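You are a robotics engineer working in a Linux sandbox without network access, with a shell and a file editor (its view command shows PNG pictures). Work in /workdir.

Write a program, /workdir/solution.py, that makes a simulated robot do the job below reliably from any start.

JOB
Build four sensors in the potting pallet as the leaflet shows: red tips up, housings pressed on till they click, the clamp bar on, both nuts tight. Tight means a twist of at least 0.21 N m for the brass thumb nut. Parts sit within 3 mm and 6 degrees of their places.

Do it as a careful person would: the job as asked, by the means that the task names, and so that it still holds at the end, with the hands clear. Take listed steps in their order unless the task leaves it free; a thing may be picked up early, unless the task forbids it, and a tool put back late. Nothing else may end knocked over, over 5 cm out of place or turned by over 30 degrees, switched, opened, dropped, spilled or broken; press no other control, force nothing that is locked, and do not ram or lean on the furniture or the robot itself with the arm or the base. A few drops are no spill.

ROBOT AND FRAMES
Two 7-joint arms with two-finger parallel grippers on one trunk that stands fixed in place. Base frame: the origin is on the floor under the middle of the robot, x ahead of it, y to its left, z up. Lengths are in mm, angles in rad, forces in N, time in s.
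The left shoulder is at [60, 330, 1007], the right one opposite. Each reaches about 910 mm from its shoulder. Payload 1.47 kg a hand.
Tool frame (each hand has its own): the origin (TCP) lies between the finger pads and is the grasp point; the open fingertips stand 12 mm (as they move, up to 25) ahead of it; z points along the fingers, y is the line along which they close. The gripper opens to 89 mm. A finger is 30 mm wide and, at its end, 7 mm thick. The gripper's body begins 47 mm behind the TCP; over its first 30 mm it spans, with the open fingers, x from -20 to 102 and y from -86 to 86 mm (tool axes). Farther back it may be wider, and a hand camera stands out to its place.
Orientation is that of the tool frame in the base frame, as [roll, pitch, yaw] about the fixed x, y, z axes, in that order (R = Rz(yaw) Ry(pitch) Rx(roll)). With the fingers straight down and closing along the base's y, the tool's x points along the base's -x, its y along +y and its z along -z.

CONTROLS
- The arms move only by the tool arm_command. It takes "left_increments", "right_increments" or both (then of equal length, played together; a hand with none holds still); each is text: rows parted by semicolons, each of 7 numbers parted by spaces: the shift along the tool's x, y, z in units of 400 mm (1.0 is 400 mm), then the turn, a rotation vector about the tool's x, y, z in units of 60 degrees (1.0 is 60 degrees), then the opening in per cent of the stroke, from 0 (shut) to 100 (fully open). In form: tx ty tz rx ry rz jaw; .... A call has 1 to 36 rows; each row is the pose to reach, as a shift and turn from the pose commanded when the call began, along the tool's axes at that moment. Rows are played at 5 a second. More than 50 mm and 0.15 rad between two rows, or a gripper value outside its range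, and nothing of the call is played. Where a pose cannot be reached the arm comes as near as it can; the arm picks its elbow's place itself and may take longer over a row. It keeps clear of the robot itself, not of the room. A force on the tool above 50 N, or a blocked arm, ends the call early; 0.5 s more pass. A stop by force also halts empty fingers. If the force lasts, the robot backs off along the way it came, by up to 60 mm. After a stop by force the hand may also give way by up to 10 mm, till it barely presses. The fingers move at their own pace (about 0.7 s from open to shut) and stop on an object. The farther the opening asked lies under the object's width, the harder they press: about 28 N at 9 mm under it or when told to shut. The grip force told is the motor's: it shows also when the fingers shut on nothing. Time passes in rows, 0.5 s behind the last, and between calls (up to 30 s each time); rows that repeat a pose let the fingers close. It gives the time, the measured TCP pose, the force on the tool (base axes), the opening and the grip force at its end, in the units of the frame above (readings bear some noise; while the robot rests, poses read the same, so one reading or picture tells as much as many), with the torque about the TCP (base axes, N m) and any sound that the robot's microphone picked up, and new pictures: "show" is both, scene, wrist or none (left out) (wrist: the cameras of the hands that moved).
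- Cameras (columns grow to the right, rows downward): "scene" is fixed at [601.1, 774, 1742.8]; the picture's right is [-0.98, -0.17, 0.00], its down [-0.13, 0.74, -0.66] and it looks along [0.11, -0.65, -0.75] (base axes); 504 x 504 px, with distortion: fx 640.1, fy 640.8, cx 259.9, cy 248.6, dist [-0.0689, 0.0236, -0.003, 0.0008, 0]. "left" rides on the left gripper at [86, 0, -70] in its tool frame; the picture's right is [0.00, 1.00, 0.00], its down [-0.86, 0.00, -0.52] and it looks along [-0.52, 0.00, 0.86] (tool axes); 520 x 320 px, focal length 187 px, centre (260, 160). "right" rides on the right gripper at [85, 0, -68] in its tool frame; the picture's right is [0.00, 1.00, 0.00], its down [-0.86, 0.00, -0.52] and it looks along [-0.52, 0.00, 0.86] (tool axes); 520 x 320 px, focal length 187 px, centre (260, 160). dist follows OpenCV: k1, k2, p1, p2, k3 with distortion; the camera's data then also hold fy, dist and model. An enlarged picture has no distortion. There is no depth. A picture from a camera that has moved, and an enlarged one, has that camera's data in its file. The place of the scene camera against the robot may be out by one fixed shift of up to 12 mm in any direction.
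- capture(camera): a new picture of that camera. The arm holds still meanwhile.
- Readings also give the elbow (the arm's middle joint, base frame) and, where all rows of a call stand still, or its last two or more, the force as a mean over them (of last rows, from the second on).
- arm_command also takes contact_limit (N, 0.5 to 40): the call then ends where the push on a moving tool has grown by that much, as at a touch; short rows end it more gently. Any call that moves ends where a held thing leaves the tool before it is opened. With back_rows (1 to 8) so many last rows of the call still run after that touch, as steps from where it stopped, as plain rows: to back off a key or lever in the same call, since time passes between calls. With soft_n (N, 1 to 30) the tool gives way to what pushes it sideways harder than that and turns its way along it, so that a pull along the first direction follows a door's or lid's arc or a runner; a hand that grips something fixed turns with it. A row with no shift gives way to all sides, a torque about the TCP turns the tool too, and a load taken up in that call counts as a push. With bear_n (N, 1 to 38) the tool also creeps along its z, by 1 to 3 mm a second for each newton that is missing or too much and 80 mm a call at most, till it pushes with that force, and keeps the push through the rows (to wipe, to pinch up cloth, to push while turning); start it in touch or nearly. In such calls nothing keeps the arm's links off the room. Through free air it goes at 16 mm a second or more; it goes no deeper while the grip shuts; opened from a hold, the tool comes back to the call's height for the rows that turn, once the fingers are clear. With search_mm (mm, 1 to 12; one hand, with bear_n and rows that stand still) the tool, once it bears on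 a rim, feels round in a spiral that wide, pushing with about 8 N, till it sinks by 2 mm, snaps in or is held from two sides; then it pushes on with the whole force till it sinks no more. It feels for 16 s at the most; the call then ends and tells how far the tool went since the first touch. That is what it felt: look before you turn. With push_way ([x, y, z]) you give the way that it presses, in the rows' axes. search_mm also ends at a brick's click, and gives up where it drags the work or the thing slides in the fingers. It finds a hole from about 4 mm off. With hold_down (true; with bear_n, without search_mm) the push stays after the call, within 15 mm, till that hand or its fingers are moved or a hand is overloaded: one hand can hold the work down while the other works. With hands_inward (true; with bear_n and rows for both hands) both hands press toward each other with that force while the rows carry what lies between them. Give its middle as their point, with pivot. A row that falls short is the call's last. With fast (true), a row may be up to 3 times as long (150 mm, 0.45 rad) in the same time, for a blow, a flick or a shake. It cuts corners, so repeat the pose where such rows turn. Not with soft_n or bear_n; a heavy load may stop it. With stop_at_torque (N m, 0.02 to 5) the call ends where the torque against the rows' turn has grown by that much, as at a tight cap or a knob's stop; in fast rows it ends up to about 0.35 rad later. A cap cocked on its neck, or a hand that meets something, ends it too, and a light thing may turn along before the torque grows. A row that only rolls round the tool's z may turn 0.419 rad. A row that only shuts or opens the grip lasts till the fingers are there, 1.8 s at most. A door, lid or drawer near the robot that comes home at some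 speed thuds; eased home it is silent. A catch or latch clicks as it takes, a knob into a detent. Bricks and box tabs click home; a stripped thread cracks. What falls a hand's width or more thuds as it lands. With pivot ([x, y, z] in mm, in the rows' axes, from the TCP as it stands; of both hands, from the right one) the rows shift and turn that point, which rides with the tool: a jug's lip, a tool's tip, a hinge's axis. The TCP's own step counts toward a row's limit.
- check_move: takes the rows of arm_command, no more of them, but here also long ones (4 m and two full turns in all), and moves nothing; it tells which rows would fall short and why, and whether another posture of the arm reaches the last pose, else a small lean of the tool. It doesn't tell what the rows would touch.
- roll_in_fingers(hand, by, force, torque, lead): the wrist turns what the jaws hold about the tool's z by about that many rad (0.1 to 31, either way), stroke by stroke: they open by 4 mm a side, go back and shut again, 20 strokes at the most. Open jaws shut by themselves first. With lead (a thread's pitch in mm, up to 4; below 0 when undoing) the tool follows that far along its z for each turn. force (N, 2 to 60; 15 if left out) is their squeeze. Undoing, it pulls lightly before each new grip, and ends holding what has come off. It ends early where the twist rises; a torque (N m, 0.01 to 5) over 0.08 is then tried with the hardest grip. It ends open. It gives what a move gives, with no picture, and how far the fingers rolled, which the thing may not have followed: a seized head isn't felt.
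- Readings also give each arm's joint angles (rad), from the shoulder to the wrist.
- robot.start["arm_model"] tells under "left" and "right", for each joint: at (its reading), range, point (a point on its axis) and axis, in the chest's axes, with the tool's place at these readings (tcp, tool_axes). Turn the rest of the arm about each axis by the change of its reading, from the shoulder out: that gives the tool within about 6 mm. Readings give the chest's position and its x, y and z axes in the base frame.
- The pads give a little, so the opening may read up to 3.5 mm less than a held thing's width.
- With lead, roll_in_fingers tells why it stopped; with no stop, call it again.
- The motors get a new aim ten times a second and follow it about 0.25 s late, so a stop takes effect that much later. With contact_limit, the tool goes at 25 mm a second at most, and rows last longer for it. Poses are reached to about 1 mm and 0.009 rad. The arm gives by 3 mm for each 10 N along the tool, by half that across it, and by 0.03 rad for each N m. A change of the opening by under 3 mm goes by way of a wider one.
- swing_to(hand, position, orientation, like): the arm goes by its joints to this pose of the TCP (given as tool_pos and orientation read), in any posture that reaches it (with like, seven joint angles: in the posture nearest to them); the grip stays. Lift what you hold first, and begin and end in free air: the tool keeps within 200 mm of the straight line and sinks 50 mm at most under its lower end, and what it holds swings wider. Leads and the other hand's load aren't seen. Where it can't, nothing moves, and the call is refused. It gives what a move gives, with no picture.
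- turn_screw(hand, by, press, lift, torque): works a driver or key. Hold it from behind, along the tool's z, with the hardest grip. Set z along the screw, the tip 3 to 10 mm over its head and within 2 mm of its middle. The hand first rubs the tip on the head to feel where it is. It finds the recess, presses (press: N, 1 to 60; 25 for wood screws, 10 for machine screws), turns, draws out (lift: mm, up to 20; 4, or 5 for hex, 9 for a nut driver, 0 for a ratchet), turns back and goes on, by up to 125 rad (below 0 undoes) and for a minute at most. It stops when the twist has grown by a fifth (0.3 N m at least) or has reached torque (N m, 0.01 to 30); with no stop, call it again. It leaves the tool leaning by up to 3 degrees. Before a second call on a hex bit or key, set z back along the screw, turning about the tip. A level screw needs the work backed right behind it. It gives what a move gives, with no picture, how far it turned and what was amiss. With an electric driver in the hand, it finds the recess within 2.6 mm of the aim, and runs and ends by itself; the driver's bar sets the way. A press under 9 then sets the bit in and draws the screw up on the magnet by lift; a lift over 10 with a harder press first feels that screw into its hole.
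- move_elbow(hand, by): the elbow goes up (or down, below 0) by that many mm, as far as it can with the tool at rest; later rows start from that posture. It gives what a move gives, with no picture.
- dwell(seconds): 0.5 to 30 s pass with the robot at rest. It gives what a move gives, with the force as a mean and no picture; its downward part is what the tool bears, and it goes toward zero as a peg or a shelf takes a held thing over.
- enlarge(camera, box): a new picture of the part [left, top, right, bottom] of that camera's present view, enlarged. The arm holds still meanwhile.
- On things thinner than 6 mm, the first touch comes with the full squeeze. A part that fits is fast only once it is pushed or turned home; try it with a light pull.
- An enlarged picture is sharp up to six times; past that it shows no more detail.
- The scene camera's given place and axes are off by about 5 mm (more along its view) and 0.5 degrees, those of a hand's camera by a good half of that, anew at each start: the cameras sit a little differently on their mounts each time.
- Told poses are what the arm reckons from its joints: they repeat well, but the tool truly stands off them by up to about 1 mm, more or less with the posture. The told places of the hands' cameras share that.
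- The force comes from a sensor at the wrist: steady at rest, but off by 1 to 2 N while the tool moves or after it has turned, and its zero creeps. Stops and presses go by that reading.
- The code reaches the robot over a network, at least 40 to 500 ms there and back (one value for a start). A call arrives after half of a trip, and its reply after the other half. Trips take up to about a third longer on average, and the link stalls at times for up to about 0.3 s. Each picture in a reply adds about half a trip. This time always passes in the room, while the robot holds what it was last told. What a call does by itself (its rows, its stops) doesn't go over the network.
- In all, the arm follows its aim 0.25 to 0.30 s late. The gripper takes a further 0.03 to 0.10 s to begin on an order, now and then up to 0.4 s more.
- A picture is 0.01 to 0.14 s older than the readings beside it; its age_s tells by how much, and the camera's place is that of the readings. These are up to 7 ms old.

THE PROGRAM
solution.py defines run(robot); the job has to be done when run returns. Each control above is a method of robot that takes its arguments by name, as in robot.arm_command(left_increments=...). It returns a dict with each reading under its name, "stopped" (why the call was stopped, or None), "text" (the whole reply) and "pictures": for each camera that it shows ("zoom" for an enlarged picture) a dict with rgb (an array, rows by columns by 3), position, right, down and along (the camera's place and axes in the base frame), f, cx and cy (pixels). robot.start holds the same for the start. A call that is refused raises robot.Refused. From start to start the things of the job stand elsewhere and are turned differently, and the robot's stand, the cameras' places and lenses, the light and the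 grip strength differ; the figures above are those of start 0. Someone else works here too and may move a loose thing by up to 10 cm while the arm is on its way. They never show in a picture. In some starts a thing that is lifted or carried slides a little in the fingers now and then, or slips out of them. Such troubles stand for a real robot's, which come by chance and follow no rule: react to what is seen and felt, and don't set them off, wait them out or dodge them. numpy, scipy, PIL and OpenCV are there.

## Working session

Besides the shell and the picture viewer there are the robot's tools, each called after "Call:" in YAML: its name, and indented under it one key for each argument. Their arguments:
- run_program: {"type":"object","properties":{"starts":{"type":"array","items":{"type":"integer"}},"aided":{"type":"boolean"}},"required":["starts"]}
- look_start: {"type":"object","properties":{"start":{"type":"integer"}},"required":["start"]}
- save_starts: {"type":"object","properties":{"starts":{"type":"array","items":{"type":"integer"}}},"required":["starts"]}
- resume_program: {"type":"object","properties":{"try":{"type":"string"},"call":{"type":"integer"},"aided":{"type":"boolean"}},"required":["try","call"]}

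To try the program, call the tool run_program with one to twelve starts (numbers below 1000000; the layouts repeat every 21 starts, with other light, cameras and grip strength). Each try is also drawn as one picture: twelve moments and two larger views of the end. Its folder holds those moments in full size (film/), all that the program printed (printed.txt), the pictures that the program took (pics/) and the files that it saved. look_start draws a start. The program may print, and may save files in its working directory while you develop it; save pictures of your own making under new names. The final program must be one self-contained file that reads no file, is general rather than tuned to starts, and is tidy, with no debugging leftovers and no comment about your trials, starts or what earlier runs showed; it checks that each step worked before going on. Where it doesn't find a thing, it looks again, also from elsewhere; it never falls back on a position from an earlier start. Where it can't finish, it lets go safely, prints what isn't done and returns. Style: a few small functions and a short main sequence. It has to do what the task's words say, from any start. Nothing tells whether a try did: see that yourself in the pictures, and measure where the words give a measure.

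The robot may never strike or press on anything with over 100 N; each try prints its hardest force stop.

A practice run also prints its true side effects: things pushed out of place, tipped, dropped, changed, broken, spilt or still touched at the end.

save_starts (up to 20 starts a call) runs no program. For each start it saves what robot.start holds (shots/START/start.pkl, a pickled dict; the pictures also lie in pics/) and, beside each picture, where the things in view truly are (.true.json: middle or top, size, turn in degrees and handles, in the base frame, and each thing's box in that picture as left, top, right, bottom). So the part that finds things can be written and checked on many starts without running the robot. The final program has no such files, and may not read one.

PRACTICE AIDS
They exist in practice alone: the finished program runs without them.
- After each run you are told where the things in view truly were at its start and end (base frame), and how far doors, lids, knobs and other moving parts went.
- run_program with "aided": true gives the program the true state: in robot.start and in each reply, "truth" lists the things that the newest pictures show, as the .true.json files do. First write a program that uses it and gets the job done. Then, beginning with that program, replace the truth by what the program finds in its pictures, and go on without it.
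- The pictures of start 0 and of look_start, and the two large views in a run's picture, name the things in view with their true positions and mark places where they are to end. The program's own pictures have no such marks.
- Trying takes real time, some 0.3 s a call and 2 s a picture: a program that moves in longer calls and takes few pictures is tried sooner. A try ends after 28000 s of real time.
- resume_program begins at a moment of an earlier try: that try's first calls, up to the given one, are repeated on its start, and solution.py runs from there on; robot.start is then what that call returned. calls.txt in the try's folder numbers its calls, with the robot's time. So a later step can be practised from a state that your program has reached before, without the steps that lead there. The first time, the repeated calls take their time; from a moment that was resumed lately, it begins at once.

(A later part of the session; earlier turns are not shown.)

```bash
cd /workdir && sed -n 1,420p main.py
```

```text
"""Loads the potting pallet: feet, cores, coils, housings, clamp bar, thumb nuts.

Lengths are in mm in the base frame. The work lies beyond the reach of an upright hand, so the
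hands lean 45 degrees outward. The lower corner of the fingers (the "tip") then grips a part, and
the hand's camera looks straight down on it.
"""
from collections import namedtuple
from itertools import islice, product

import cv2
import numpy as np
from scipy.optimize import least_squares
from scipy.spatial.transform import Rotation

UP = np.array([0.0, 0.0, 1.0])
rad = np.radians

# The hand, in tool axes.
TIP = np.array([-14.8, 0.0, 24.8])
CAMERA_AT = np.array([86.0, 0.0, -70.0])
CAMERA_AXES = Rotation.from_euler("xyz", [-31.13, 0, 90], degrees=True).as_matrix()
SHOULDER = np.array([60.0, 330.0, 1007.0])
POSTURE = [0.5, 0.0, 1.9, 0.0, 0.2, 0.0]
PARK = np.array([560.0, 330.0, 970.0])
LEAN = rad(45)
STEEP = rad(55)

# The bench and the pallet; places on the pallet count along it, to the left.
BENCH = 740.0
DECK = BENCH + 20
CLEAR = BENCH + 135
NESTS = (66.0, 22.0, -22.0, -66.0)
STUDS = (108.0, -108.0)
MARKS = [(along, across) for along in NESTS for across in (28.0, -28.0)]
MARK_SIZE = np.array([24.0, 9.0])

# rings: circles on the top face; face: radius at which that face shows its colour;
# depth: how far the tip reaches below the top; tray: height that the part stands on;
# seat: height of its foot when built in; entry: height of its foot where it begins to go in;
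# plain: how well its top shows from afar; home: the side on which it is looked for first.
Part = namedtuple("Part", "name width height rings face depth tray seat entry plain home")
FOOT = Part("foot", 26, 20, (5.15, 6.1, 9.7, 10.4), 8.0, 13.0, BENCH + 22, DECK - 6, DECK, 0.42, 285)
CORE = Part("core", 10, 40, (4.25, 5.0), 2.5, 19.0, BENCH + 5, DECK + 2, DECK + 14, 0.55, 285)
COIL = Part("coil", 19, 22, (5.4, 6.1, 9.5), 7.7, 17.0, BENCH + 8, DECK + 14, DECK + 42, 0.65, -285)
HOUSING = Part("housing", 26, 51, (6.3, 7.4, 8.0), 9.5, 30.0, BENCH + 8, DECK + 9, DECK + 42, 0.42, -285)
NUT = Part("nut", 28, 14, (4.1, 13.6), 9.0, 12.0, BENCH, DECK + 63, DECK + 69, 0.65, 0)
UPTURNED_FOOT = FOOT._replace(rings=(12.6,))
# Each stretch of a part's side as (from, to, radius), upward from its middle; the first shows its colour.
SIDES = {FOOT: ((-10, 4, 13), (4, 10, 10.2)), CORE: ((8, 20, 5), (-20, 8, 5)), NUT: ((-3, 7, 13.6), (-7, -3, 8)),
         COIL: ((-4, 4, 9.5), (-8, 8, 9.5), (-11, 11, 9.5)), HOUSING: ((-25.5, 13.5, 13), (13.5, 25.5, 8))}
KINDS = [(FOOT, "grey"), (CORE, "red"), (NUT, "brass")]
KINDS += [(part, colour) for part in (COIL, HOUSING) for colour in ("yellow", "blue")]
GROUNDS = (BENCH, BENCH + 8, BENCH + 22)
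FRONT = (610, 0)
AREAS = ((680, 285), FRONT, (680, -285))
FAR_AREAS = ((830, 150), (830, -150), (660, 540), (660, -540))
PLAY = 6.0
PITCH = 1.25
TIGHT = 0.21

# The clamp bar, and the height of its top when it is on.
BAR_SIZE = np.array([240.0, 30.0])
BAR_THICKNESS = 8.0
BAR_ON = DECK + 55
STUD_TOP = DECK + 69


class Trouble(Exception):
    """A step could not be done."""


def note(*words):
    pass


def heading(angle):
    return np.array([np.cos(angle), np.sin(angle), 0.0])


def level(point, height):
    return np.array([point[0], point[1], height])


def leaning(azimuth, lean=LEAN):
    """Tool axes for fingers that lean toward the azimuth and close level, the camera on top."""
    z = heading(azimuth) * np.sin(lean) - UP * np.cos(lean)
    y = heading(azimuth - np.pi / 2)
    return np.column_stack([np.cross(y, z), y, z])


def turned(rotvec):
    return Rotation.from_rotvec(rotvec).as_matrix()


class Frame(namedtuple("Frame", "middle azimuth slope", defaults=[0.0])):
    """An oblong thing; the azimuth points across it, away from the robot; it rises to the left."""

    def way(self):
        return heading(self.azimuth + np.pi / 2) + UP * self.slope

    def at(self, along, across=0.0):
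        return self.middle + along * self.way() + across * heading(self.azimuth)

    def raised(self, height, across=0.0):
        return Frame(level(self.at(0.0, across), height), self.azimuth)

    def changed(self, x):
        x = np.pad(x, (0, 5 - len(x)))
        return Frame(self.middle + x[[0, 1, 3]], self.azimuth + x[2] / 100, self.slope + x[4] / 100)


# ---------------------------------------------------------------- seeing

class View:
    """A picture from a hand's camera, placed by the tool's pose and the camera's mount."""

    def __init__(self, picture, tcp, axes, mount):
        self.picture, self.tcp, self.axes = picture, tcp, axes
        self.centre = np.array([picture["cx"], picture["cy"]])
        self.eye = tcp + axes @ (CAMERA_AT + mount[:3])
        self.turn = axes @ CAMERA_AXES @ turned(mount[3:] / 100)

    def pixel(self, points):
        rays = (points - self.eye) @ self.turn
        return self.centre + self.picture["f"] * rays[..., :2] / rays[..., 2:]

    def point(self, pixel, height):
        ray = self.turn @ np.append((pixel - self.centre) / self.picture["f"], 1.0)
        return self.eye + ray * (height - self.eye[2]) / ray[2]

    def align(self, seen, true):
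        """Moves the camera so that a frame seen in one place lies in another."""
        spin = turned(UP * (true.azimuth - seen.azimuth))
        self.eye, self.turn = true.middle + spin @ (self.eye - seen.middle), spin @ self.turn

    def plan(self, frame, half, step):
        """The level patch round a frame as seen from above, and the place of each of its cells."""
        along, across = (np.arange(-round(h / step), round(h / step) + 1) * step for h in half)
        places = frame.at(along[None, :, None], across[:, None, None])
        pixels = (self.pixel(places) - 0.5).astype(np.float32)
        image = cv2.remap(self.picture["rgb"].astype(np.float32), pixels, None, cv2.INTER_LINEAR,
                          borderValue=(np.nan,) * 3)
        return image, places


def tint(image, colour):
    """How strongly each pixel shows a colour: about 0 for grey, 0.3 and more for the colour."""
    red, green, blue = np.moveaxis(np.nan_to_num(image), -1, 0)
    yellow, glare = np.minimum(red - blue, 1.5 * (green - blue)), 3 * np.maximum(red - 200, 0)
    strength = {"yellow": yellow, "brass": yellow + glare, "blue": blue - red,
                "green": 4 * (green - red - np.maximum(blue - green, 0)),
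                "red": red - np.maximum(2 * green - blue, blue)}[colour]
    return strength / (red + green + blue + 20)


def ring_kernel(radii, step, width):
    reach = int((max(radii) + 2 * width) / step) + 1
    y, x = np.mgrid[-reach:reach + 1, -reach:reach + 1] * step
    rings = [np.exp(-0.5 * ((np.hypot(x, y) - radius) / width) ** 2) for radius in radii]
    return sum(ring / ring.sum() for ring in rings) / len(rings), np.arctan2(y, x)


def edge_field(image):
    """The cosine and sine of twice the way across each edge, weighted by how plain the edge is (0 to 1)."""
    smooth = cv2.GaussianBlur(np.log(image + 20), (0, 0), 1.0)
    gy, gx = (np.nan_to_num(g) for g in np.gradient(smooth, axis=(0, 1)))
    cosine, sine = (gx * gx - gy * gy).mean(-1), (2 * gx * gy).mean(-1)
    slope = np.hypot(cosine, sine) ** 0.5 + 1e-6
    return np.array([cosine, sine]) / (slope * (slope + 0.04))


def colour_gate(image, colour, face):
    """1 where a face of this shape shows the colour, 0 where it does not."""
    if colour == "grey":
        shown = np.max([tint(image, other) for other in ("yellow", "blue", "red")], axis=0) < 0.16
    else:
        shown = tint(image, colour) > (0.08 if colour == "red" else 0.16)
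    return np.clip(4 * cv2.filter2D(shown.astype(np.float32), -1, face / face.sum()) - 2.4, 0, 1)


def likeness(view, part, colour, centre, half, step):
    """For each place round a centre, how well the top of this part shows there."""
    margin = round((max(*part.rings, part.face) + 2) / step)
    image, places = view.plan(Frame(centre, 0.0), (half + margin * step,) * 2, step)
    (cosine, sine), (ring, angle) = edge_field(image), ring_kernel(part.rings, step, max(step, 0.2))
    fit = cv2.filter2D(cosine, -1, ring * np.cos(2 * angle)) + cv2.filter2D(sine, -1, ring * np.sin(2 * angle))
    face, _ = ring_kernel([2, part.face], step, 1) if colour == "grey" else ring_kernel([part.face], step, 0.5)
    inner = np.s_[margin:-margin, margin:-margin]
    return (fit * colour_gate(image, colour, face))[inner], places[inner]


def side_likeness(view, part, colour, frame, half, step):
    """For each place round a frame, how well a part shows that lies there with its top toward the azimuth."""
    margin = round(29 / step)
    image, places = view.plan(frame, (half + margin * step,) * 2, step)
    up, out = np.mgrid[-margin:margin + 1, -margin:margin + 1] * step
    low, high, radius = np.transpose(SIDES[part])[..., None, None]
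    between, within = (low < up) & (up < high), abs(out) < radius
    lines = np.exp(-0.5 * (np.array([abs(out) - radius, up - low, up - high]) / step) ** 2)
    sides, ends = (lines[0] * between).max(0), (lines[1:] * within).max((0, 1))
    streaks = (between & within).any(0) * (1 - ends)
    fit = cv2.filter2D(edge_field(image)[0], -1, (sides / sides.sum() + streaks / streaks.sum() - ends / ends.sum()) / 3)
    face = (low[0] + 1 < up) & (up < high[0] - 1) & (abs(out) < radius[0] - 2)
    inner = np.s_[margin:-margin, margin:-margin]
    return (fit * colour_gate(image, colour, face))[inner], places[inner]


def peak(scores, places):
    """The best score and its place, finer than a cell."""
    row, column = np.unravel_index(np.argmax(scores), scores.shape)
    near = np.s_[max(row - 2, 0):row + 3, max(column - 2, 0):column + 3]
    weight = np.clip(scores[near] - 0.85 * scores[row, column], 0, None) + 1e-9
    return scores[row, column], np.tensordot(weight, places[near], 2) / weight.sum()


def shared_peaks(maps, floor):
    """The score and the place of each peak that all these maps show, the highest first."""
    scores, places = np.min([cv2.dilate(scores, np.ones((3, 3))) for scores, _ in maps], axis=0), maps[0][1]
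    while scores.max() > floor:
        score, place = peak(scores, places)
        yield score, place
        scores[np.linalg.norm(places - place, axis=-1) < 9] = 0


def find_clutter(views, centre):
    """Points at the height of a tray over all that is not bare bench."""
    plans = [view.plan(Frame(level(centre, GROUNDS[-1]), 0.0), (200, 200), 3.0) for view in views]
    green = np.fmax.reduce([tint(image, "green") + 0 * image[..., 0] for image, _ in plans])  # nan where unseen
    return plans[0][1][cv2.medianBlur((green < 0.12).astype(np.uint8), 3) > 0]


def find_top(view, part, colour, guess, half, heights):
    """The score and the place of a part's top near a guess, at the best of these heights."""
    _, rough = peak(*likeness(view, part, colour, guess, half, 0.4))
    pixel = view.pixel(rough)
    found = [peak(*likeness(view, part, colour, view.point(pixel, z), 1.5, 0.15)) for z in heights]
    return max(found, key=lambda item: item[0])


def find_pallet(view):
    """The pallet's rough frame from its eight coloured marks, or None."""
    best, frame = 0.08, None
    for azimuth in rad(np.arange(-45, 46, 2.5)):
        image, places = view.plan(Frame(np.array([720.0, 0.0, DECK]), azimuth), (280, 220), 2.0)
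        marked = cv2.blur(np.maximum(tint(image, "yellow"), tint(image, "blue")), (11, 3))
        marked -= np.maximum(np.roll(marked, 5, 0), np.roll(marked, -5, 0))
        votes = np.sort([np.roll(marked, (-int(b / 2), -int(a / 2)), (0, 1)) for a, b in MARKS], axis=0)
        score, place = peak(votes[1:5].mean(0), places)
        if score > best:
            best, frame = score, Frame(place, azimuth)
    return frame


def find_marks(view, pallet):
    """The marks that show whole: {(along, across): (place, colour)}."""
    marks, sizes, step = {}, {}, 0.25
    for mark in MARKS:
        image, places = view.plan(Frame(pallet.at(*mark), pallet.azimuth), (21, 13), step)
        image = cv2.GaussianBlur(np.nan_to_num(image), (0, 0), 1.0)
        middle = tuple(n // 2 for n in image.shape[:2])
        colour = max(("yellow", "blue"), key=lambda c: tint(image, c)[middle])
        if tint(image, colour)[middle] < 0.12:
            continue
        strength = (image[..., 0] - image[..., 2]) * (1 if colour == "yellow" else -1)
        patch = strength > (strength[middle] + np.median(strength)) / 2
        labels = cv2.connectedComponents(patch.astype(np.uint8))[1]
        cells = np.argwhere(labels == labels[middle])
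        size = np.sqrt(12 * np.abs(np.linalg.eigvalsh(np.cov(cells.T * step, bias=True))))[::-1]
        if np.abs(size - MARK_SIZE).max() < 3 and len(cells) * step ** 2 > 0.98 * size.prod():
            marks[mark], sizes[mark] = (places[tuple(cells.T)].mean(0), colour), size
    usual = np.median([*sizes.values(), MARK_SIZE - 0.5], axis=0)
    return {mark: marks[mark] for mark in marks if np.abs(sizes[mark] - usual).max() < 0.7}


def fit_frame(frame, sightings, freedoms):
    """The frame that best puts each (view, spot on it, pixel), and the worst miss.

    With 3 freedoms it stays at its height; with 5 it may also rise and slope."""
    def misses(x):
        places = [frame.changed(x).at(*spot) for _, spot, _ in sightings]
        return np.ravel([(view.point(pixel, place[2]) - place)[:2]
                         for (view, _, pixel), place in zip(sightings, places)])

    fit = least_squares(lambda x: np.append(misses(x), 0.02 * x), np.zeros(freedoms), loss="soft_l1", f_scale=0.2)
    return frame.changed(fit.x), np.abs(misses(fit.x)).max()


def locate_pallet(view, guess):
    """The pallet's exact frame and the colours of its marks, or None."""
    marks = find_marks(view, guess)
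    if len(marks) < 3:
        found = find_pallet(view) or guess
        marks = find_marks(view, found)
        if len({across for _, across in marks}) < 2 and np.linalg.norm(found.middle - guess.middle) > 20:
            return None  # one row of marks alone may be either row
        guess = found
    if len(marks) < 3 or np.ptp([along for along, _ in marks]) < 80:
        return None
    pallet, miss = fit_frame(guess, [(view, mark, view.pixel(marks[mark][0])) for mark in marks], 3)
    note("pallet", len(marks), pallet.middle, np.degrees(pallet.azimuth), miss)
    return (pallet, {mark[0]: colour for mark, (_, colour) in marks.items()}) if miss < 1.0 else None


def find_bar(view):
    """The rough frame of the red bar, or None."""
    for height in (DECK, DECK + 30, BAR_ON + 5):
        image, places = view.plan(Frame(np.array([780.0, 0.0, height]), 0.0), (360, 250), 1.5)
        count, labels = cv2.connectedComponents((tint(image, "red") > 0.22).astype(np.uint8))
        for label in range(1, count):
            middle, size, angle = cv2.minAreaRect(places[labels == label][:, :2].astype(np.float32))
            if np.all(np.abs(sorted(size, reverse=True) - BAR_SIZE) < [25, 15]):
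                azimuth = (angle + (90 if size[0] > size[1] else 0) + 90) % 180 - 90
                return Frame(level(middle, height), rad(azimuth))
    return None


def find_holes(view, bar):
    """What shows through the bar's holes: its middle lies half way down each hole."""
    image, places = view.plan(bar, (150, 40), 0.25)
    red = cv2.GaussianBlur(tint(image, "red"), (0, 0), 1.5) > 0.26
    count, labels, stats, _ = cv2.connectedComponentsWithStats((~red).astype(np.uint8))
    for label in range(1, count):
        if 20 < stats[label, cv2.CC_STAT_AREA] * 0.25 ** 2 < 290:
            place = places[labels == label].mean(0)
            along = min(NESTS + STUDS, key=lambda along: np.linalg.norm(bar.at(along) - place))
            if np.linalg.norm(bar.at(along) - place) < 18:
                yield view, (along, 0.0), view.pixel(place)


def locate_bar(views, guess):
    """The exact frame of the bar's top, or None."""
    middle = guess._replace(middle=guess.middle - UP * BAR_THICKNESS / 2)
    sightings = [sighting for view in views for sighting in find_holes(view, middle)]
    if len({spot for _, spot, _ in sightings}) < 3:
        return None
    middle, miss = fit_frame(middle, sightings, 5)
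    note("bar", len(sightings), middle.middle + UP * 4, np.degrees(middle.azimuth), np.degrees(middle.slope), miss)
    return middle._replace(middle=middle.middle + UP * BAR_THICKNESS / 2) if miss < 2.5 else None


def shows_bar_on(view, pallet):
    """Whether the bar's far edge runs where it does when the bar lies on the housings."""
    image, _ = view.plan(Frame(level(pallet.at(0, 15), BAR_ON), pallet.azimuth), (100, 6), 0.25)
    widths = (tint(image, "red") > 0.26).sum(0) * 0.25 - 6
    note("bar edge", [round(float(np.median(part)), 1) for part in np.array_split(widths, 4)])
    return all(abs(np.median(part) + 1) < 2.5 for part in np.array_split(widths, 4))


# ---------------------------------------------------------------- moving

def gaps_to(points, tip, axes, jaw):
    """How far a hand stays from each of these points; below 0 it strikes it."""
    pad = jaw / 2
    blocks = np.array([[(-15, pad, 7), (15, pad + 7, 25)], [(-15, pad, -28), (15, pad + 12, 7)],
                       [(-12, pad, -47), (12, 58 + pad / 2, -28)], [(-20, 0, -90), (20, 50, -47)],
                       [(-54, 0, -128), (40, 30, -82)], [(-40, 0, -250), (40, 40, -88)],
                       [(20, 0, -100), (102, 30, -55)]])
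    local = (points - tip) @ axes + TIP
    local[:, 1] = np.abs(local[:, 1])
    gaps = np.maximum(blocks[:, :1] - local, local - blocks[:, 1:])
    return (np.linalg.norm(np.maximum(gaps, 0), axis=-1) + np.minimum(gaps.max(-1), 0)).min(0)


def clearance(tip, axes, jaw, points):
    return gaps_to(points, tip, axes, jaw).min(initial=99)


def rim(centre, radius):
    return [centre + radius * heading(angle) for angle in rad(np.arange(0, 360, 15))]


def edges(part, top):
    return rim(top, part.rings[-1]) + rim(top - UP * (12 if part is HOUSING else 6), part.width / 2)


def blend(start, goal, share):
    """The pose that lies a share of the way from one pose to another."""
    turn = Rotation.from_matrix(goal[1] @ start[1].T).as_rotvec()
    return start[0] + (goal[0] - start[0]) * share, turned(turn * share) @ start[1]


def play(tracks, **options):
    """Plays {hand: poses} together; tells whether they ran to their end."""
    hands = list(tracks)
    for first in range(0, len(tracks[hands[0]]), 36):
        batches = {hand: tracks[hand][first:first + 36] for hand in hands}
        rows = {hand.name + "_increments": hand.rows(batches[hand]) for hand in hands}
        reply = hands[0].robot.arm_command(**rows, **options)
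        if not all([hand.follow(batches[hand], reply) for hand in hands]):
            return False
    return True


def shift(hands, ways, step, **options):
    """Shifts hands together, each by its own way."""
    count = int(np.linalg.norm(ways, axis=1).max() / step) + 1
    shares = [*np.arange(1, count + 1) / count, 1.0]
    return play({hand: [(hand.aim + way * share, hand.aim_axes) for share in shares]
                 for hand, way in zip(hands, ways)}, **options)


class Hand:
    """One arm. Poses are the place of the finger tip and the tool's axes."""

    def __init__(self, robot, name):
        self.robot, self.name = robot, name
        self.side = 1 if name == "left" else -1
        self.shoulder = SHOULDER * [1, self.side, 1]
        self.lens = {key: robot.start["pictures"][name][key] for key in ("f", "cx", "cy")}
        self.mount = np.zeros(6)
        self.snapped = self.parked = False
        self.read(robot.start)
        self.aim, self.aim_axes, self.jaw = self.tip, self.axes, 89.0
        self.source = None

    def read(self, reply):
        self.tcp = np.array(reply[self.name + "_tool_pos"], float)
        self.axes = Rotation.from_euler("xyz", reply[self.name + "_orientation"]).as_matrix()
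        self.tip = self.tcp + self.axes @ TIP
        self.force = np.array(reply[self.name + "_ft_force"], float)
```

```bash
cd /workdir && sed -n 420,860p main.py
```

```text
        self.force = np.array(reply[self.name + "_ft_force"], float)
        self.torque = np.array(reply[self.name + "_wrist_torque"], float)
        self.joints = np.array(reply[self.name + "_joint angles"], float)  # DEV
        self.opening = reply[self.name + "_opening"]
        self.squeeze = reply[self.name + "_finger_force"]  # DEV
        self.parked = False
        self.snapped |= any(line.startswith("heard") and ("snap" in line or "click" in line)
                            for line in reply.get("text", "").splitlines())

    def bearing(self, point):
        return np.arctan2(point[1] - self.shoulder[1], point[0] - self.shoulder[0])

    def reaches(self, tip, axes):
        """Whether the wrist then lies within the stretched arm's length from the shoulder."""
        way = tip - axes @ (TIP + [0, 0, 247]) - self.shoulder
        ahead = way @ axes[:, 2]
        return np.hypot(np.sqrt(way @ way - ahead ** 2) - 76, ahead) < 646.5

    def rows(self, poses):
        lines = []
        for tip, axes in poses:
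            way = self.aim_axes.T @ (tip - axes @ TIP - self.aim) + TIP
            turn = Rotation.from_matrix(self.aim_axes.T @ axes).as_rotvec()
            numbers = [*way / 400, *turn / rad(60), min(self.jaw / 0.89, 100)]
            lines.append(" ".join(f"{n:.6f}" for n in numbers))
        return "; ".join(lines)

    def follow(self, poses, reply):
        """Takes up a reply, keeping track of the commanded pose; tells whether the poses were reached."""
        self.read(reply)
        if reply["stopped"] and "on the row's line" in reply["text"]:
            way = poses[-1][0] - self.aim
            self.aim = self.aim + way * ((self.tip - self.aim) @ way) / max(way @ way, 1e-6)
        elif reply["stopped"]:
            self.aim, self.aim_axes = self.tip, self.axes
        else:
            self.aim, self.aim_axes = poses[-1]
        if np.linalg.norm(self.tip - self.aim) > 3 + np.linalg.norm(self.force):
            note("NOTE fell short", self.name, self.tip - self.aim, self.force, self.joints)
            self.aim, self.aim_axes = self.tip, self.axes
            return False
        return not reply["stopped"]

    def move(self, tip, axes=None, step=30.0, **options):
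        """Goes straight to a pose; tells whether it got there."""
        start, goal = (self.aim, self.aim_axes), (tip, self.aim_axes if axes is None else axes)
        angle = Rotation.from_matrix(goal[1] @ start[1].T).magnitude()
        count = int(max(np.linalg.norm(tip - self.aim) / step, angle / 0.1)) + 1
        return play({self: [blend(start, goal, share) for share in [*np.arange(1, count + 1) / count, 1.0]]}, **options)

    def swing(self, tip, axes):
        """Goes by the joints into a plain posture; from any other posture the hand may sag on the way."""
        try:
            self.read(self.robot.swing_to(hand=self.name, position=(tip - axes @ TIP).tolist(),
                                          orientation=Rotation.from_matrix(axes).as_euler("xyz").tolist(),
                                          like=[self.bearing(tip), *POSTURE]))
            self.aim, self.aim_axes = tip, axes
        except self.robot.Refused:
            note("NOTE refused", self.joints)
            self.move(tip, axes)

    def face(self, axes):
        if np.abs(axes - self.aim_axes).max() > 0.002:
            self.move(self.aim, axes)

    def travel(self, tip, axes):
        """Goes through free air with the arm in one upright plane, which keeps its height, and turns on arrival."""
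        self.rise()
        self.face(leaning(self.bearing(self.aim), np.arccos(-self.aim_axes[2, 2])))
        self.swing(tip, leaning(self.bearing(tip), np.arccos(-axes[2, 2])))
        self.face(axes)

    def set_jaw(self, width):
        self.jaw = width
        play({self: [(self.aim, self.aim_axes)] * 2})

    def holds(self, part):
        return abs(self.opening - part.width + 0.7) < 2.5

    def release(self):
        """Stops pressing, lets go and rises."""
        self.move(level(self.aim, self.tip[2]), step=5)
        self.set_jaw(max(self.jaw, self.opening + PLAY))
        self.rise()

    def rise(self):
        if self.aim[2] < CLEAR - 1:
            self.move(level(self.aim, CLEAR), step=15)

    def park(self):
        if not self.parked:
            self.travel(PARK * [1, self.side, 1], leaning(0.0, rad(30)))
            self.parked = True

    def look(self, point, zoom):
        """An enlarged picture round a point."""
        size = np.array([520, 320])
        pixel = View(self.lens, self.tcp, self.axes, self.mount).pixel(point)
        half = size / zoom / 2
        pixel = np.clip(pixel, half, size - half)
        box = [int(round(n)) for n in (*(pixel - half), *(pixel + half))]
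        picture = self.robot.enlarge(camera=self.name, box=box)["pictures"]["zoom"]
        return View(picture, self.tcp, self.axes, self.mount)

    def look_from(self, point, azimuth, lean, distance, zoom):
        """Goes to where the camera faces a point from a distance, and looks."""
        axes = leaning(azimuth, lean)
        self.travel(point - axes @ (CAMERA_AXES[:, 2] * distance + CAMERA_AT - TIP), axes)
        self.set_jaw(89)
        return self.look(point, zoom)


# ---------------------------------------------------------------- the pallet

def search_pallet(hand):
    for x, y, azimuth in ((700, 20, 20), (730, 70, 0), (660, -50, 35)):
        spot = np.array([x, y * hand.side, DECK])
        pallet = find_pallet(hand.look_from(spot, -rad(azimuth) * hand.side, rad(30), 330, 1.7))
        if pallet:
            return pallet
    raise Trouble("the pallet was not found")


def calibrate(hand):
    """Finds how the camera sits on the hand from views of the pallet's marks; gives the pallet."""
    for _ in range(3):
        pallet, sightings = search_pallet(hand), []
        for azimuth, lean, distance in ((25, 30, 250), (-15, 45, 240), (60, 45, 240), (25, 60, 260), (20, 25, 320)):
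            view = hand.look_from(pallet.middle, -rad(azimuth) * hand.side, rad(lean), distance, distance / 115)
            marks = find_marks(view, find_pallet(view) or pallet)
            if len(marks) >= 4:
                sightings.append((view, {mark: view.pixel(place) for mark, (place, _) in marks.items()}))

        def misses(x):
            frame, out = pallet.changed(x[6:]), [0.15 * x[9:], 0.015 * x[:3], 0.12 * x[3:6]]
            for seen, pixels in sightings:
                view = View(seen.picture, seen.tcp, seen.axes, x[:6])
                off = np.array([view.point(pixels[mark], frame.middle[2]) - frame.at(*mark) for mark in pixels])
                out.append((off - 0.88 * off.mean(0))[:, :2].ravel())  # each pose of the arm has its own error
            return np.concatenate(out)

        fit = least_squares(misses, np.zeros(10), loss="soft_l1", f_scale=0.3)
        note("calibrated", hand.name, [len(s[1]) for s in sightings], fit.x, fit.fun.std())
        if len(sightings) >= 4 and fit.fun.std() < 0.25:
            hand.mount = fit.x[:6]
            hand.park()
            return pallet.changed(fit.x[6:9])
    raise Trouble(f"the {hand.name} camera could not be calibrated")


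class Station:
    """The two hands and what is known of the pallet."""

    def __init__(self, robot):
        self.hands = self.left, self.right = Hand(robot, "left"), Hand(robot, "right")
        self.pallet, self.colours = None, {}
        self.views, self.parts, self.misses, self.built = {}, [], [], []

    def forget(self):
        """Drops what was seen on the bench, so that it is looked at afresh."""
        self.views, self.parts = {}, []

    def missed(self, place):
        return sum(np.linalg.norm((place - miss)[:2]) < 5 for miss in self.misses)

    def park(self):
        for hand in self.hands:
            hand.park()

    def only(self, hand):
        """Gets the other hand out of this one's way."""
        self.hands[hand is self.left].park()
        hand.rise()
        return hand

    def hand_for(self, point):
        return self.only(self.left if point[1] >= 0 else self.right)

    def is_built_in(self, top):
        return any(np.linalg.norm((self.pallet.at(along) - top)[:2]) < 12 for along in NESTS + STUDS)

    def is_on_pallet(self, place):
        way = place - self.pallet.middle
        return abs(way @ self.pallet.way()) < 130 and abs(way @ heading(self.pallet.azimuth)) < 42

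    def see_pallet(self, view):
        found = locate_pallet(view, self.pallet)
        if not found or any(self.colours.get(along, colour) != colour for along, colour in found[1].items()):
            return False
        self.pallet = found[0]
        self.colours.update(found[1])
        return True

    def track_pallet(self, hand, along, azimuth=None):
        """Looks at the pallet from before a place on it, whatever the hand holds."""
        hand.rise()
        for back, height in ((100, CLEAR), (70, CLEAR), (120, CLEAR + 50), (0, CLEAR + 90)):
            tip = level(self.pallet.at(along / 2, -back), height)
            go = hand.move if np.linalg.norm(tip - hand.aim) < 110 else hand.travel
            go(tip, leaning(hand.bearing(tip) if azimuth is None else azimuth))
            if self.see_pallet(hand.look(self.pallet.middle, 2.4 if height == CLEAR else 1.6)):
                return
        raise Trouble("the pallet's marks could not be seen")

    def uprights(self, without=None):
        """Points on the edges of what stands on the pallet."""
        rims = [rim(level(self.pallet.at(along), z), radius)
                for along in STUDS for z, radius in ((STUD_TOP, 4), (BAR_ON - 4, 6), (BAR_ON - 8, 8))]
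        rims += [edges(part, level(self.pallet.at(along), part.seat + part.height))
                 for part, along in self.built if along != without]
        return np.vstack(rims)

    def outline(self):
        """Points on the pallet's deck and on what stands there."""
        deck = [self.pallet.at(along, across) for along in range(-125, 126, 5) for across in range(-40, 41, 10)]
        return np.vstack([deck, self.uprights()])

    def obstacles(self, item):
        """Points on the pallet and on the loose parts other than this one."""
        others = [other for other in self.parts if np.linalg.norm((other.top - item.top)[:2]) > 12]
        return np.vstack([self.outline()] + [edges(other.part, other.top) for other in others])


# ---------------------------------------------------------------- the clamp bar

def search_bar(station):
    """Looks for the bar with each hand in turn."""
    for x, y in ((830, 0), (790, 90), (790, -90), (700, 0)):
        views = []
        for hand in station.hands:
            views.append(hand.look_from(np.array([x, y, DECK]), -rad(15) * hand.side, rad(42), 300, 1.7))
            station.see_pallet(views[-1])
            hand.park()
        rough = find_bar(views[0]) or find_bar(views[1])
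        bar = rough and locate_bar(views, rough)
        if bar:
            return bar.raised(DECK) if max(abs(bar.at(along)[2] - DECK) for along in STUDS) < 4 else bar
    raise Trouble("the clamp bar was not found")


def pinch_pose(hand, bar, obstacles):
    """The clearest pose in which shut fingers slant under the bar's end, or None."""
    end = bar.at(120 * hand.side)
    outward = bar.way() * hand.side
    options = []
    for roll in rad([10, 15, 20, 25] if end[2] > BENCH + 16 else [0]):
        for lean in rad(np.arange(14, 48)):
            axes = turned(-heading(bar.azimuth) * roll * hand.side) @ leaning(bar.azimuth, lean)
            back = min(3 / np.tan(lean) - 3 * np.tan(lean), 11)
            tip = end + outward * (7 / np.cos(roll) - 8 * np.tan(roll)) - heading(bar.azimuth) * back
            tip[2] = max(end[2] - 16, BENCH + 1.2)
            if all(hand.reaches(tip + outward * gap + UP * z, axes) for gap in (-6, 7) for z in (0, 110)):
                room = min(clearance(tip + outward * gap, axes, 0, obstacles) for gap in (0, 7))
                options.append((min(room, 12) - 20 * abs(roll - rad(15)) - 10 * abs(lean - rad(30)), room, tip, axes))
    if options: note("pinch", hand.name, *max(options, key=lambda option: option[0])[1:3], np.degrees(Rotation.from_matrix(max(options, key=lambda option: option[0])[3]).as_euler("xyz")))
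    return max(options, key=lambda option: option[0])[2:] if options else None


def pinch_bar(hands, bar, poses):
    """Takes the bar between the shut fingers of both hands; tells whether they press on it."""
    inward = np.array([-bar.way() * hand.side for hand in hands])
    for hand, (tip, axes), way in zip(hands, poses, inward):
        hand.set_jaw(0)
        hand.swing(level(tip - way * 7, CLEAR + 50) - heading(bar.azimuth) * 50, axes)
        hand.move(level(tip - way * 7, tip[2] + 100))
    if not shift(hands, [-UP * 100] * 2, 5, contact_limit=5):
        return False
    zeros = np.array([hand.force for hand in hands])
    shift(hands, inward * 9, 3)
    for _ in range(8):
        pushes = ((zeros - [hand.force for hand in hands]) * inward).sum(1)
        note("pushes", pushes, *[hand.tip - hand.aim for hand in hands])
        if pushes.min() > 7:
            return True
        shift(hands, inward * 1.5, 1.5)
    return False


def grip_bar(station, bar):
    """Takes the bar across its width with one hand that leans along it; gives that hand, or None."""
    tip = bar.middle - UP * min(BAR_THICKNESS + 3, bar.middle[2] - BENCH - 1)
    for lean in rad([45, 50, 55, 60]):
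        for hand, other in (station.hands, station.hands[::-1]):
            axes = leaning(bar.azimuth - hand.side * np.pi / 2, lean)
            if all(hand.reaches(tip + heading(hand.bearing(tip)) * 12 + UP * z, axes) for z in (0, 120)):
                hand.travel(level(tip, CLEAR), axes)
                hand.set_jaw(BAR_SIZE[1] + 16)
                if not hand.move(tip, step=5, contact_limit=5):
                    return None
                hand.set_jaw(0)
                note("bar gripped", hand.opening, np.degrees(lean), hand.joints)
                if abs(hand.opening - BAR_SIZE[1]) > 3:
                    return None
                watch = level(station.pallet.at(70 * other.side, -25), BAR_ON)
                other.look_from(watch, other.bearing(watch), rad(45), 260, 1.7)
                return hand
    raise Trouble("the clamp bar lies out of reach")


def carry(hands, start, goal, step=20.0):
    """Moves the hands as one, so that the frame which they hold goes to the goal."""
    turn, way = np.cross(start.way(), goal.way()), goal.middle - start.middle
    turn *= np.arctan2(np.linalg.norm(turn), start.way() @ goal.way()) / (np.linalg.norm(turn) + 1e-12)
    count = int(max(np.linalg.norm(way) / step, np.linalg.norm(turn) / 0.04)) + 1
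    play({hand: [(start.middle + way * share + turned(turn * share) @ (hand.aim - start.middle),
                  turned(turn * share) @ hand.aim_axes) for share in [*np.arange(1, count + 1) / count, 1.0]]
          for hand in hands})
    return goal


def stir(hands, drop, radius, rows):
    """Lowers the hands together while they go round in small circles."""
    shares = np.arange(1, rows + 1) / rows
    ways = [heading(share * rows * np.pi / 3) * radius * np.sin(share * np.pi) - UP * drop * share for share in shares]
    play({hand: [(hand.aim + way, hand.aim_axes) for way in ways + ways[-1:]] for hand in hands})


def thread_bar(station, hands, bar):
    """Brings the held bar down over the studs and the housings; tells whether it is on."""
    for _ in range(3):
        bar = carry(hands, bar, bar.raised(STUD_TOP + 30))
        bar = carry(hands, bar, station.pallet.raised(STUD_TOP + 30, -50))
        views = [hand.look(level(station.pallet.at(40 * hand.side, -28), DECK + 55), 1.7) for hand in station.hands]
        for view, pallet in [(view, station.pallet) for view in views if station.see_pallet(view)]:
            view.align(pallet, station.pallet)
        bar = locate_bar(views, bar)
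        if not bar:
            return False
        bar = carry(hands, bar, station.pallet.raised(STUD_TOP + 30))
        bar = carry(hands, bar, station.pallet.raised(STUD_TOP + 11), 5)
        note("above", *[x for hand in hands for x in (hand.tip - hand.aim, hand.force)])
        stir(hands, 9, 0.8, 18)
        note("stirred", *[x for hand in hands for x in (hand.tip - hand.aim, hand.force)])
        bar = station.pallet.raised(STUD_TOP + 2)
        bar = locate_bar([hand.look(bar.at(50 * hand.side), 2.2) for hand in station.hands], bar)
        if not bar:
            return False
        if max(bar.at(along)[2] for along in STUDS) < STUD_TOP + 5.5:
            stir(hands, bar.middle[2] - BAR_ON + 1, 0.4, 12)
            note("down", *[x for hand in hands for x in (hand.tip - hand.aim, hand.force)])
            return True
    return False


def bar_is_on(station, hand):
    view = hand.look_from(level(station.pallet.middle, BAR_ON), station.pallet.azimuth, rad(62), 290, 1.9)
    hand.park()
    return station.see_pallet(view) and shows_bar_on(view, station.pallet)


def fit_bar(station):
    hands = station.hands
    for _ in range(4):
        station.park()
        bar = search_bar(station)
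        poses = [pinch_pose(hand, bar, station.outline()) for hand in hands]
        if all(poses):
            if pinch_bar(hands, bar, poses):
                thread_bar(station, hands, bar)
            shift(hands, [(hand.tip - hand.aim) * [1, 1, 0] + station.pallet.way() * hand.side * 7 for hand in hands], 2)
            shift(hands, [UP * max(CLEAR + 50 - hand.aim[2], 0) for hand in hands], 15)
        else:
            holder = grip_bar(station, bar)
            if holder:
                thread_bar(station, [holder], bar)
            for hand in hands:
                hand.release()
        station.park()
        if bar_is_on(station, station.left):
            return
    raise Trouble("the clamp bar did not go on")


# ---------------------------------------------------------------- round parts

# top: where the part's top is, or would be if it stood there; way: where its top points.
Loose = namedtuple("Loose", "score part colour top way", defaults=[UP])


def apart(found, distance):
    """The best of these finds at each place, the best first."""
    kept = []
    for item in sorted(found, key=lambda item: -item.score):
        if all(np.linalg.norm((item.top - other.top)[:2]) > distance for other in kept):
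            kept.append(item)
    return kept


def standing_parts(views, centre):
    """The parts whose tops all these views agree on."""
    for part, colour in KINDS:
        for ground in sorted({part.tray, *GROUNDS}):
            maps = [likeness(view, part, colour, level(centre, ground + part.height), 200, 0.6) for view in views]
            plain = part.plain if ground == part.tray else part.plain / 0.78
            yield from (Loose(score / plain, part, colour, top) for score, top in shared_peaks(maps, plain / 2))


def fallen_parts(views, part, colour, centre, half, step):
    """The places where all these views show something like a part on its side or upside down."""
    for ground in (GROUNDS[0], GROUNDS[-1]):
        lying, standing = level(centre, ground + part.width / 2), level(centre, ground + part.height)
        guesses = [(heading(azimuth), side_likeness, part, Frame(lying, azimuth), step)
                   for azimuth in rad(np.arange(0, 360, 10 * step))]
        guesses += [(-UP, likeness, UPTURNED_FOOT, standing, step / 2)] if part is FOOT else []
        for way, match, shape, place, cell in guesses:
            maps = [match(view, shape, colour, place, half, cell) for view in views]
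            for score, spot in islice(shared_peaks(maps, 0.05), 20):
                yield Loose(score, part, colour, level(spot, BENCH + part.height), way)


def survey(station, area):
    """Looks at an area of the bench from its left and its right, unless that was done, and notes the parts in it."""
    if area not in station.views:
        centre = level(area, DECK)
        hand, views = station.hand_for(centre), []
        hand.set_jaw(89)
        for side in (-45, 45):
            eye = centre + [10, side, 330]
            axes = leaning(hand.bearing(eye), rad(45 if area[0] > 750 else 25))
            hand.travel(eye - axes @ (CAMERA_AT - TIP), axes)
            views.append(hand.look(centre + [15, 0, 0], 1.9))
        found = [item for item in standing_parts(views, centre) if not station.is_built_in(item.top)]
        station.views[area], station.parts = views, apart(station.parts + found, 12)
        note("survey", area, *[f"{i.part.name[:3]}{i.colour[0]}:{i.score:.2f}@{i.top[0]:.0f},{i.top[1]:.0f},{i.top[2] - i.part.height:.0f}" for i in apart(found, 12)])
    return station.views[area]


def hub_is_up(hand, top):
    """Feels with half-open fingers whether a nut's wheel lies under its hub."""
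    hand.jaw = 20
    hand.move(top + UP * 12, step=15, contact_limit=8)
    hand.move(top - UP * 10, step=1.5, contact_limit=4)
    note("hub", hand.tip - top, hand.force)
    below = hand.tip[2] < top[2] - 2
    hand.rise()
    return below


def examine(station, item):
    """Looks at a find from straight above; gives it as it stands or lies, or None, and the clutter round it."""
    _, part, colour, guess, expected = item
```

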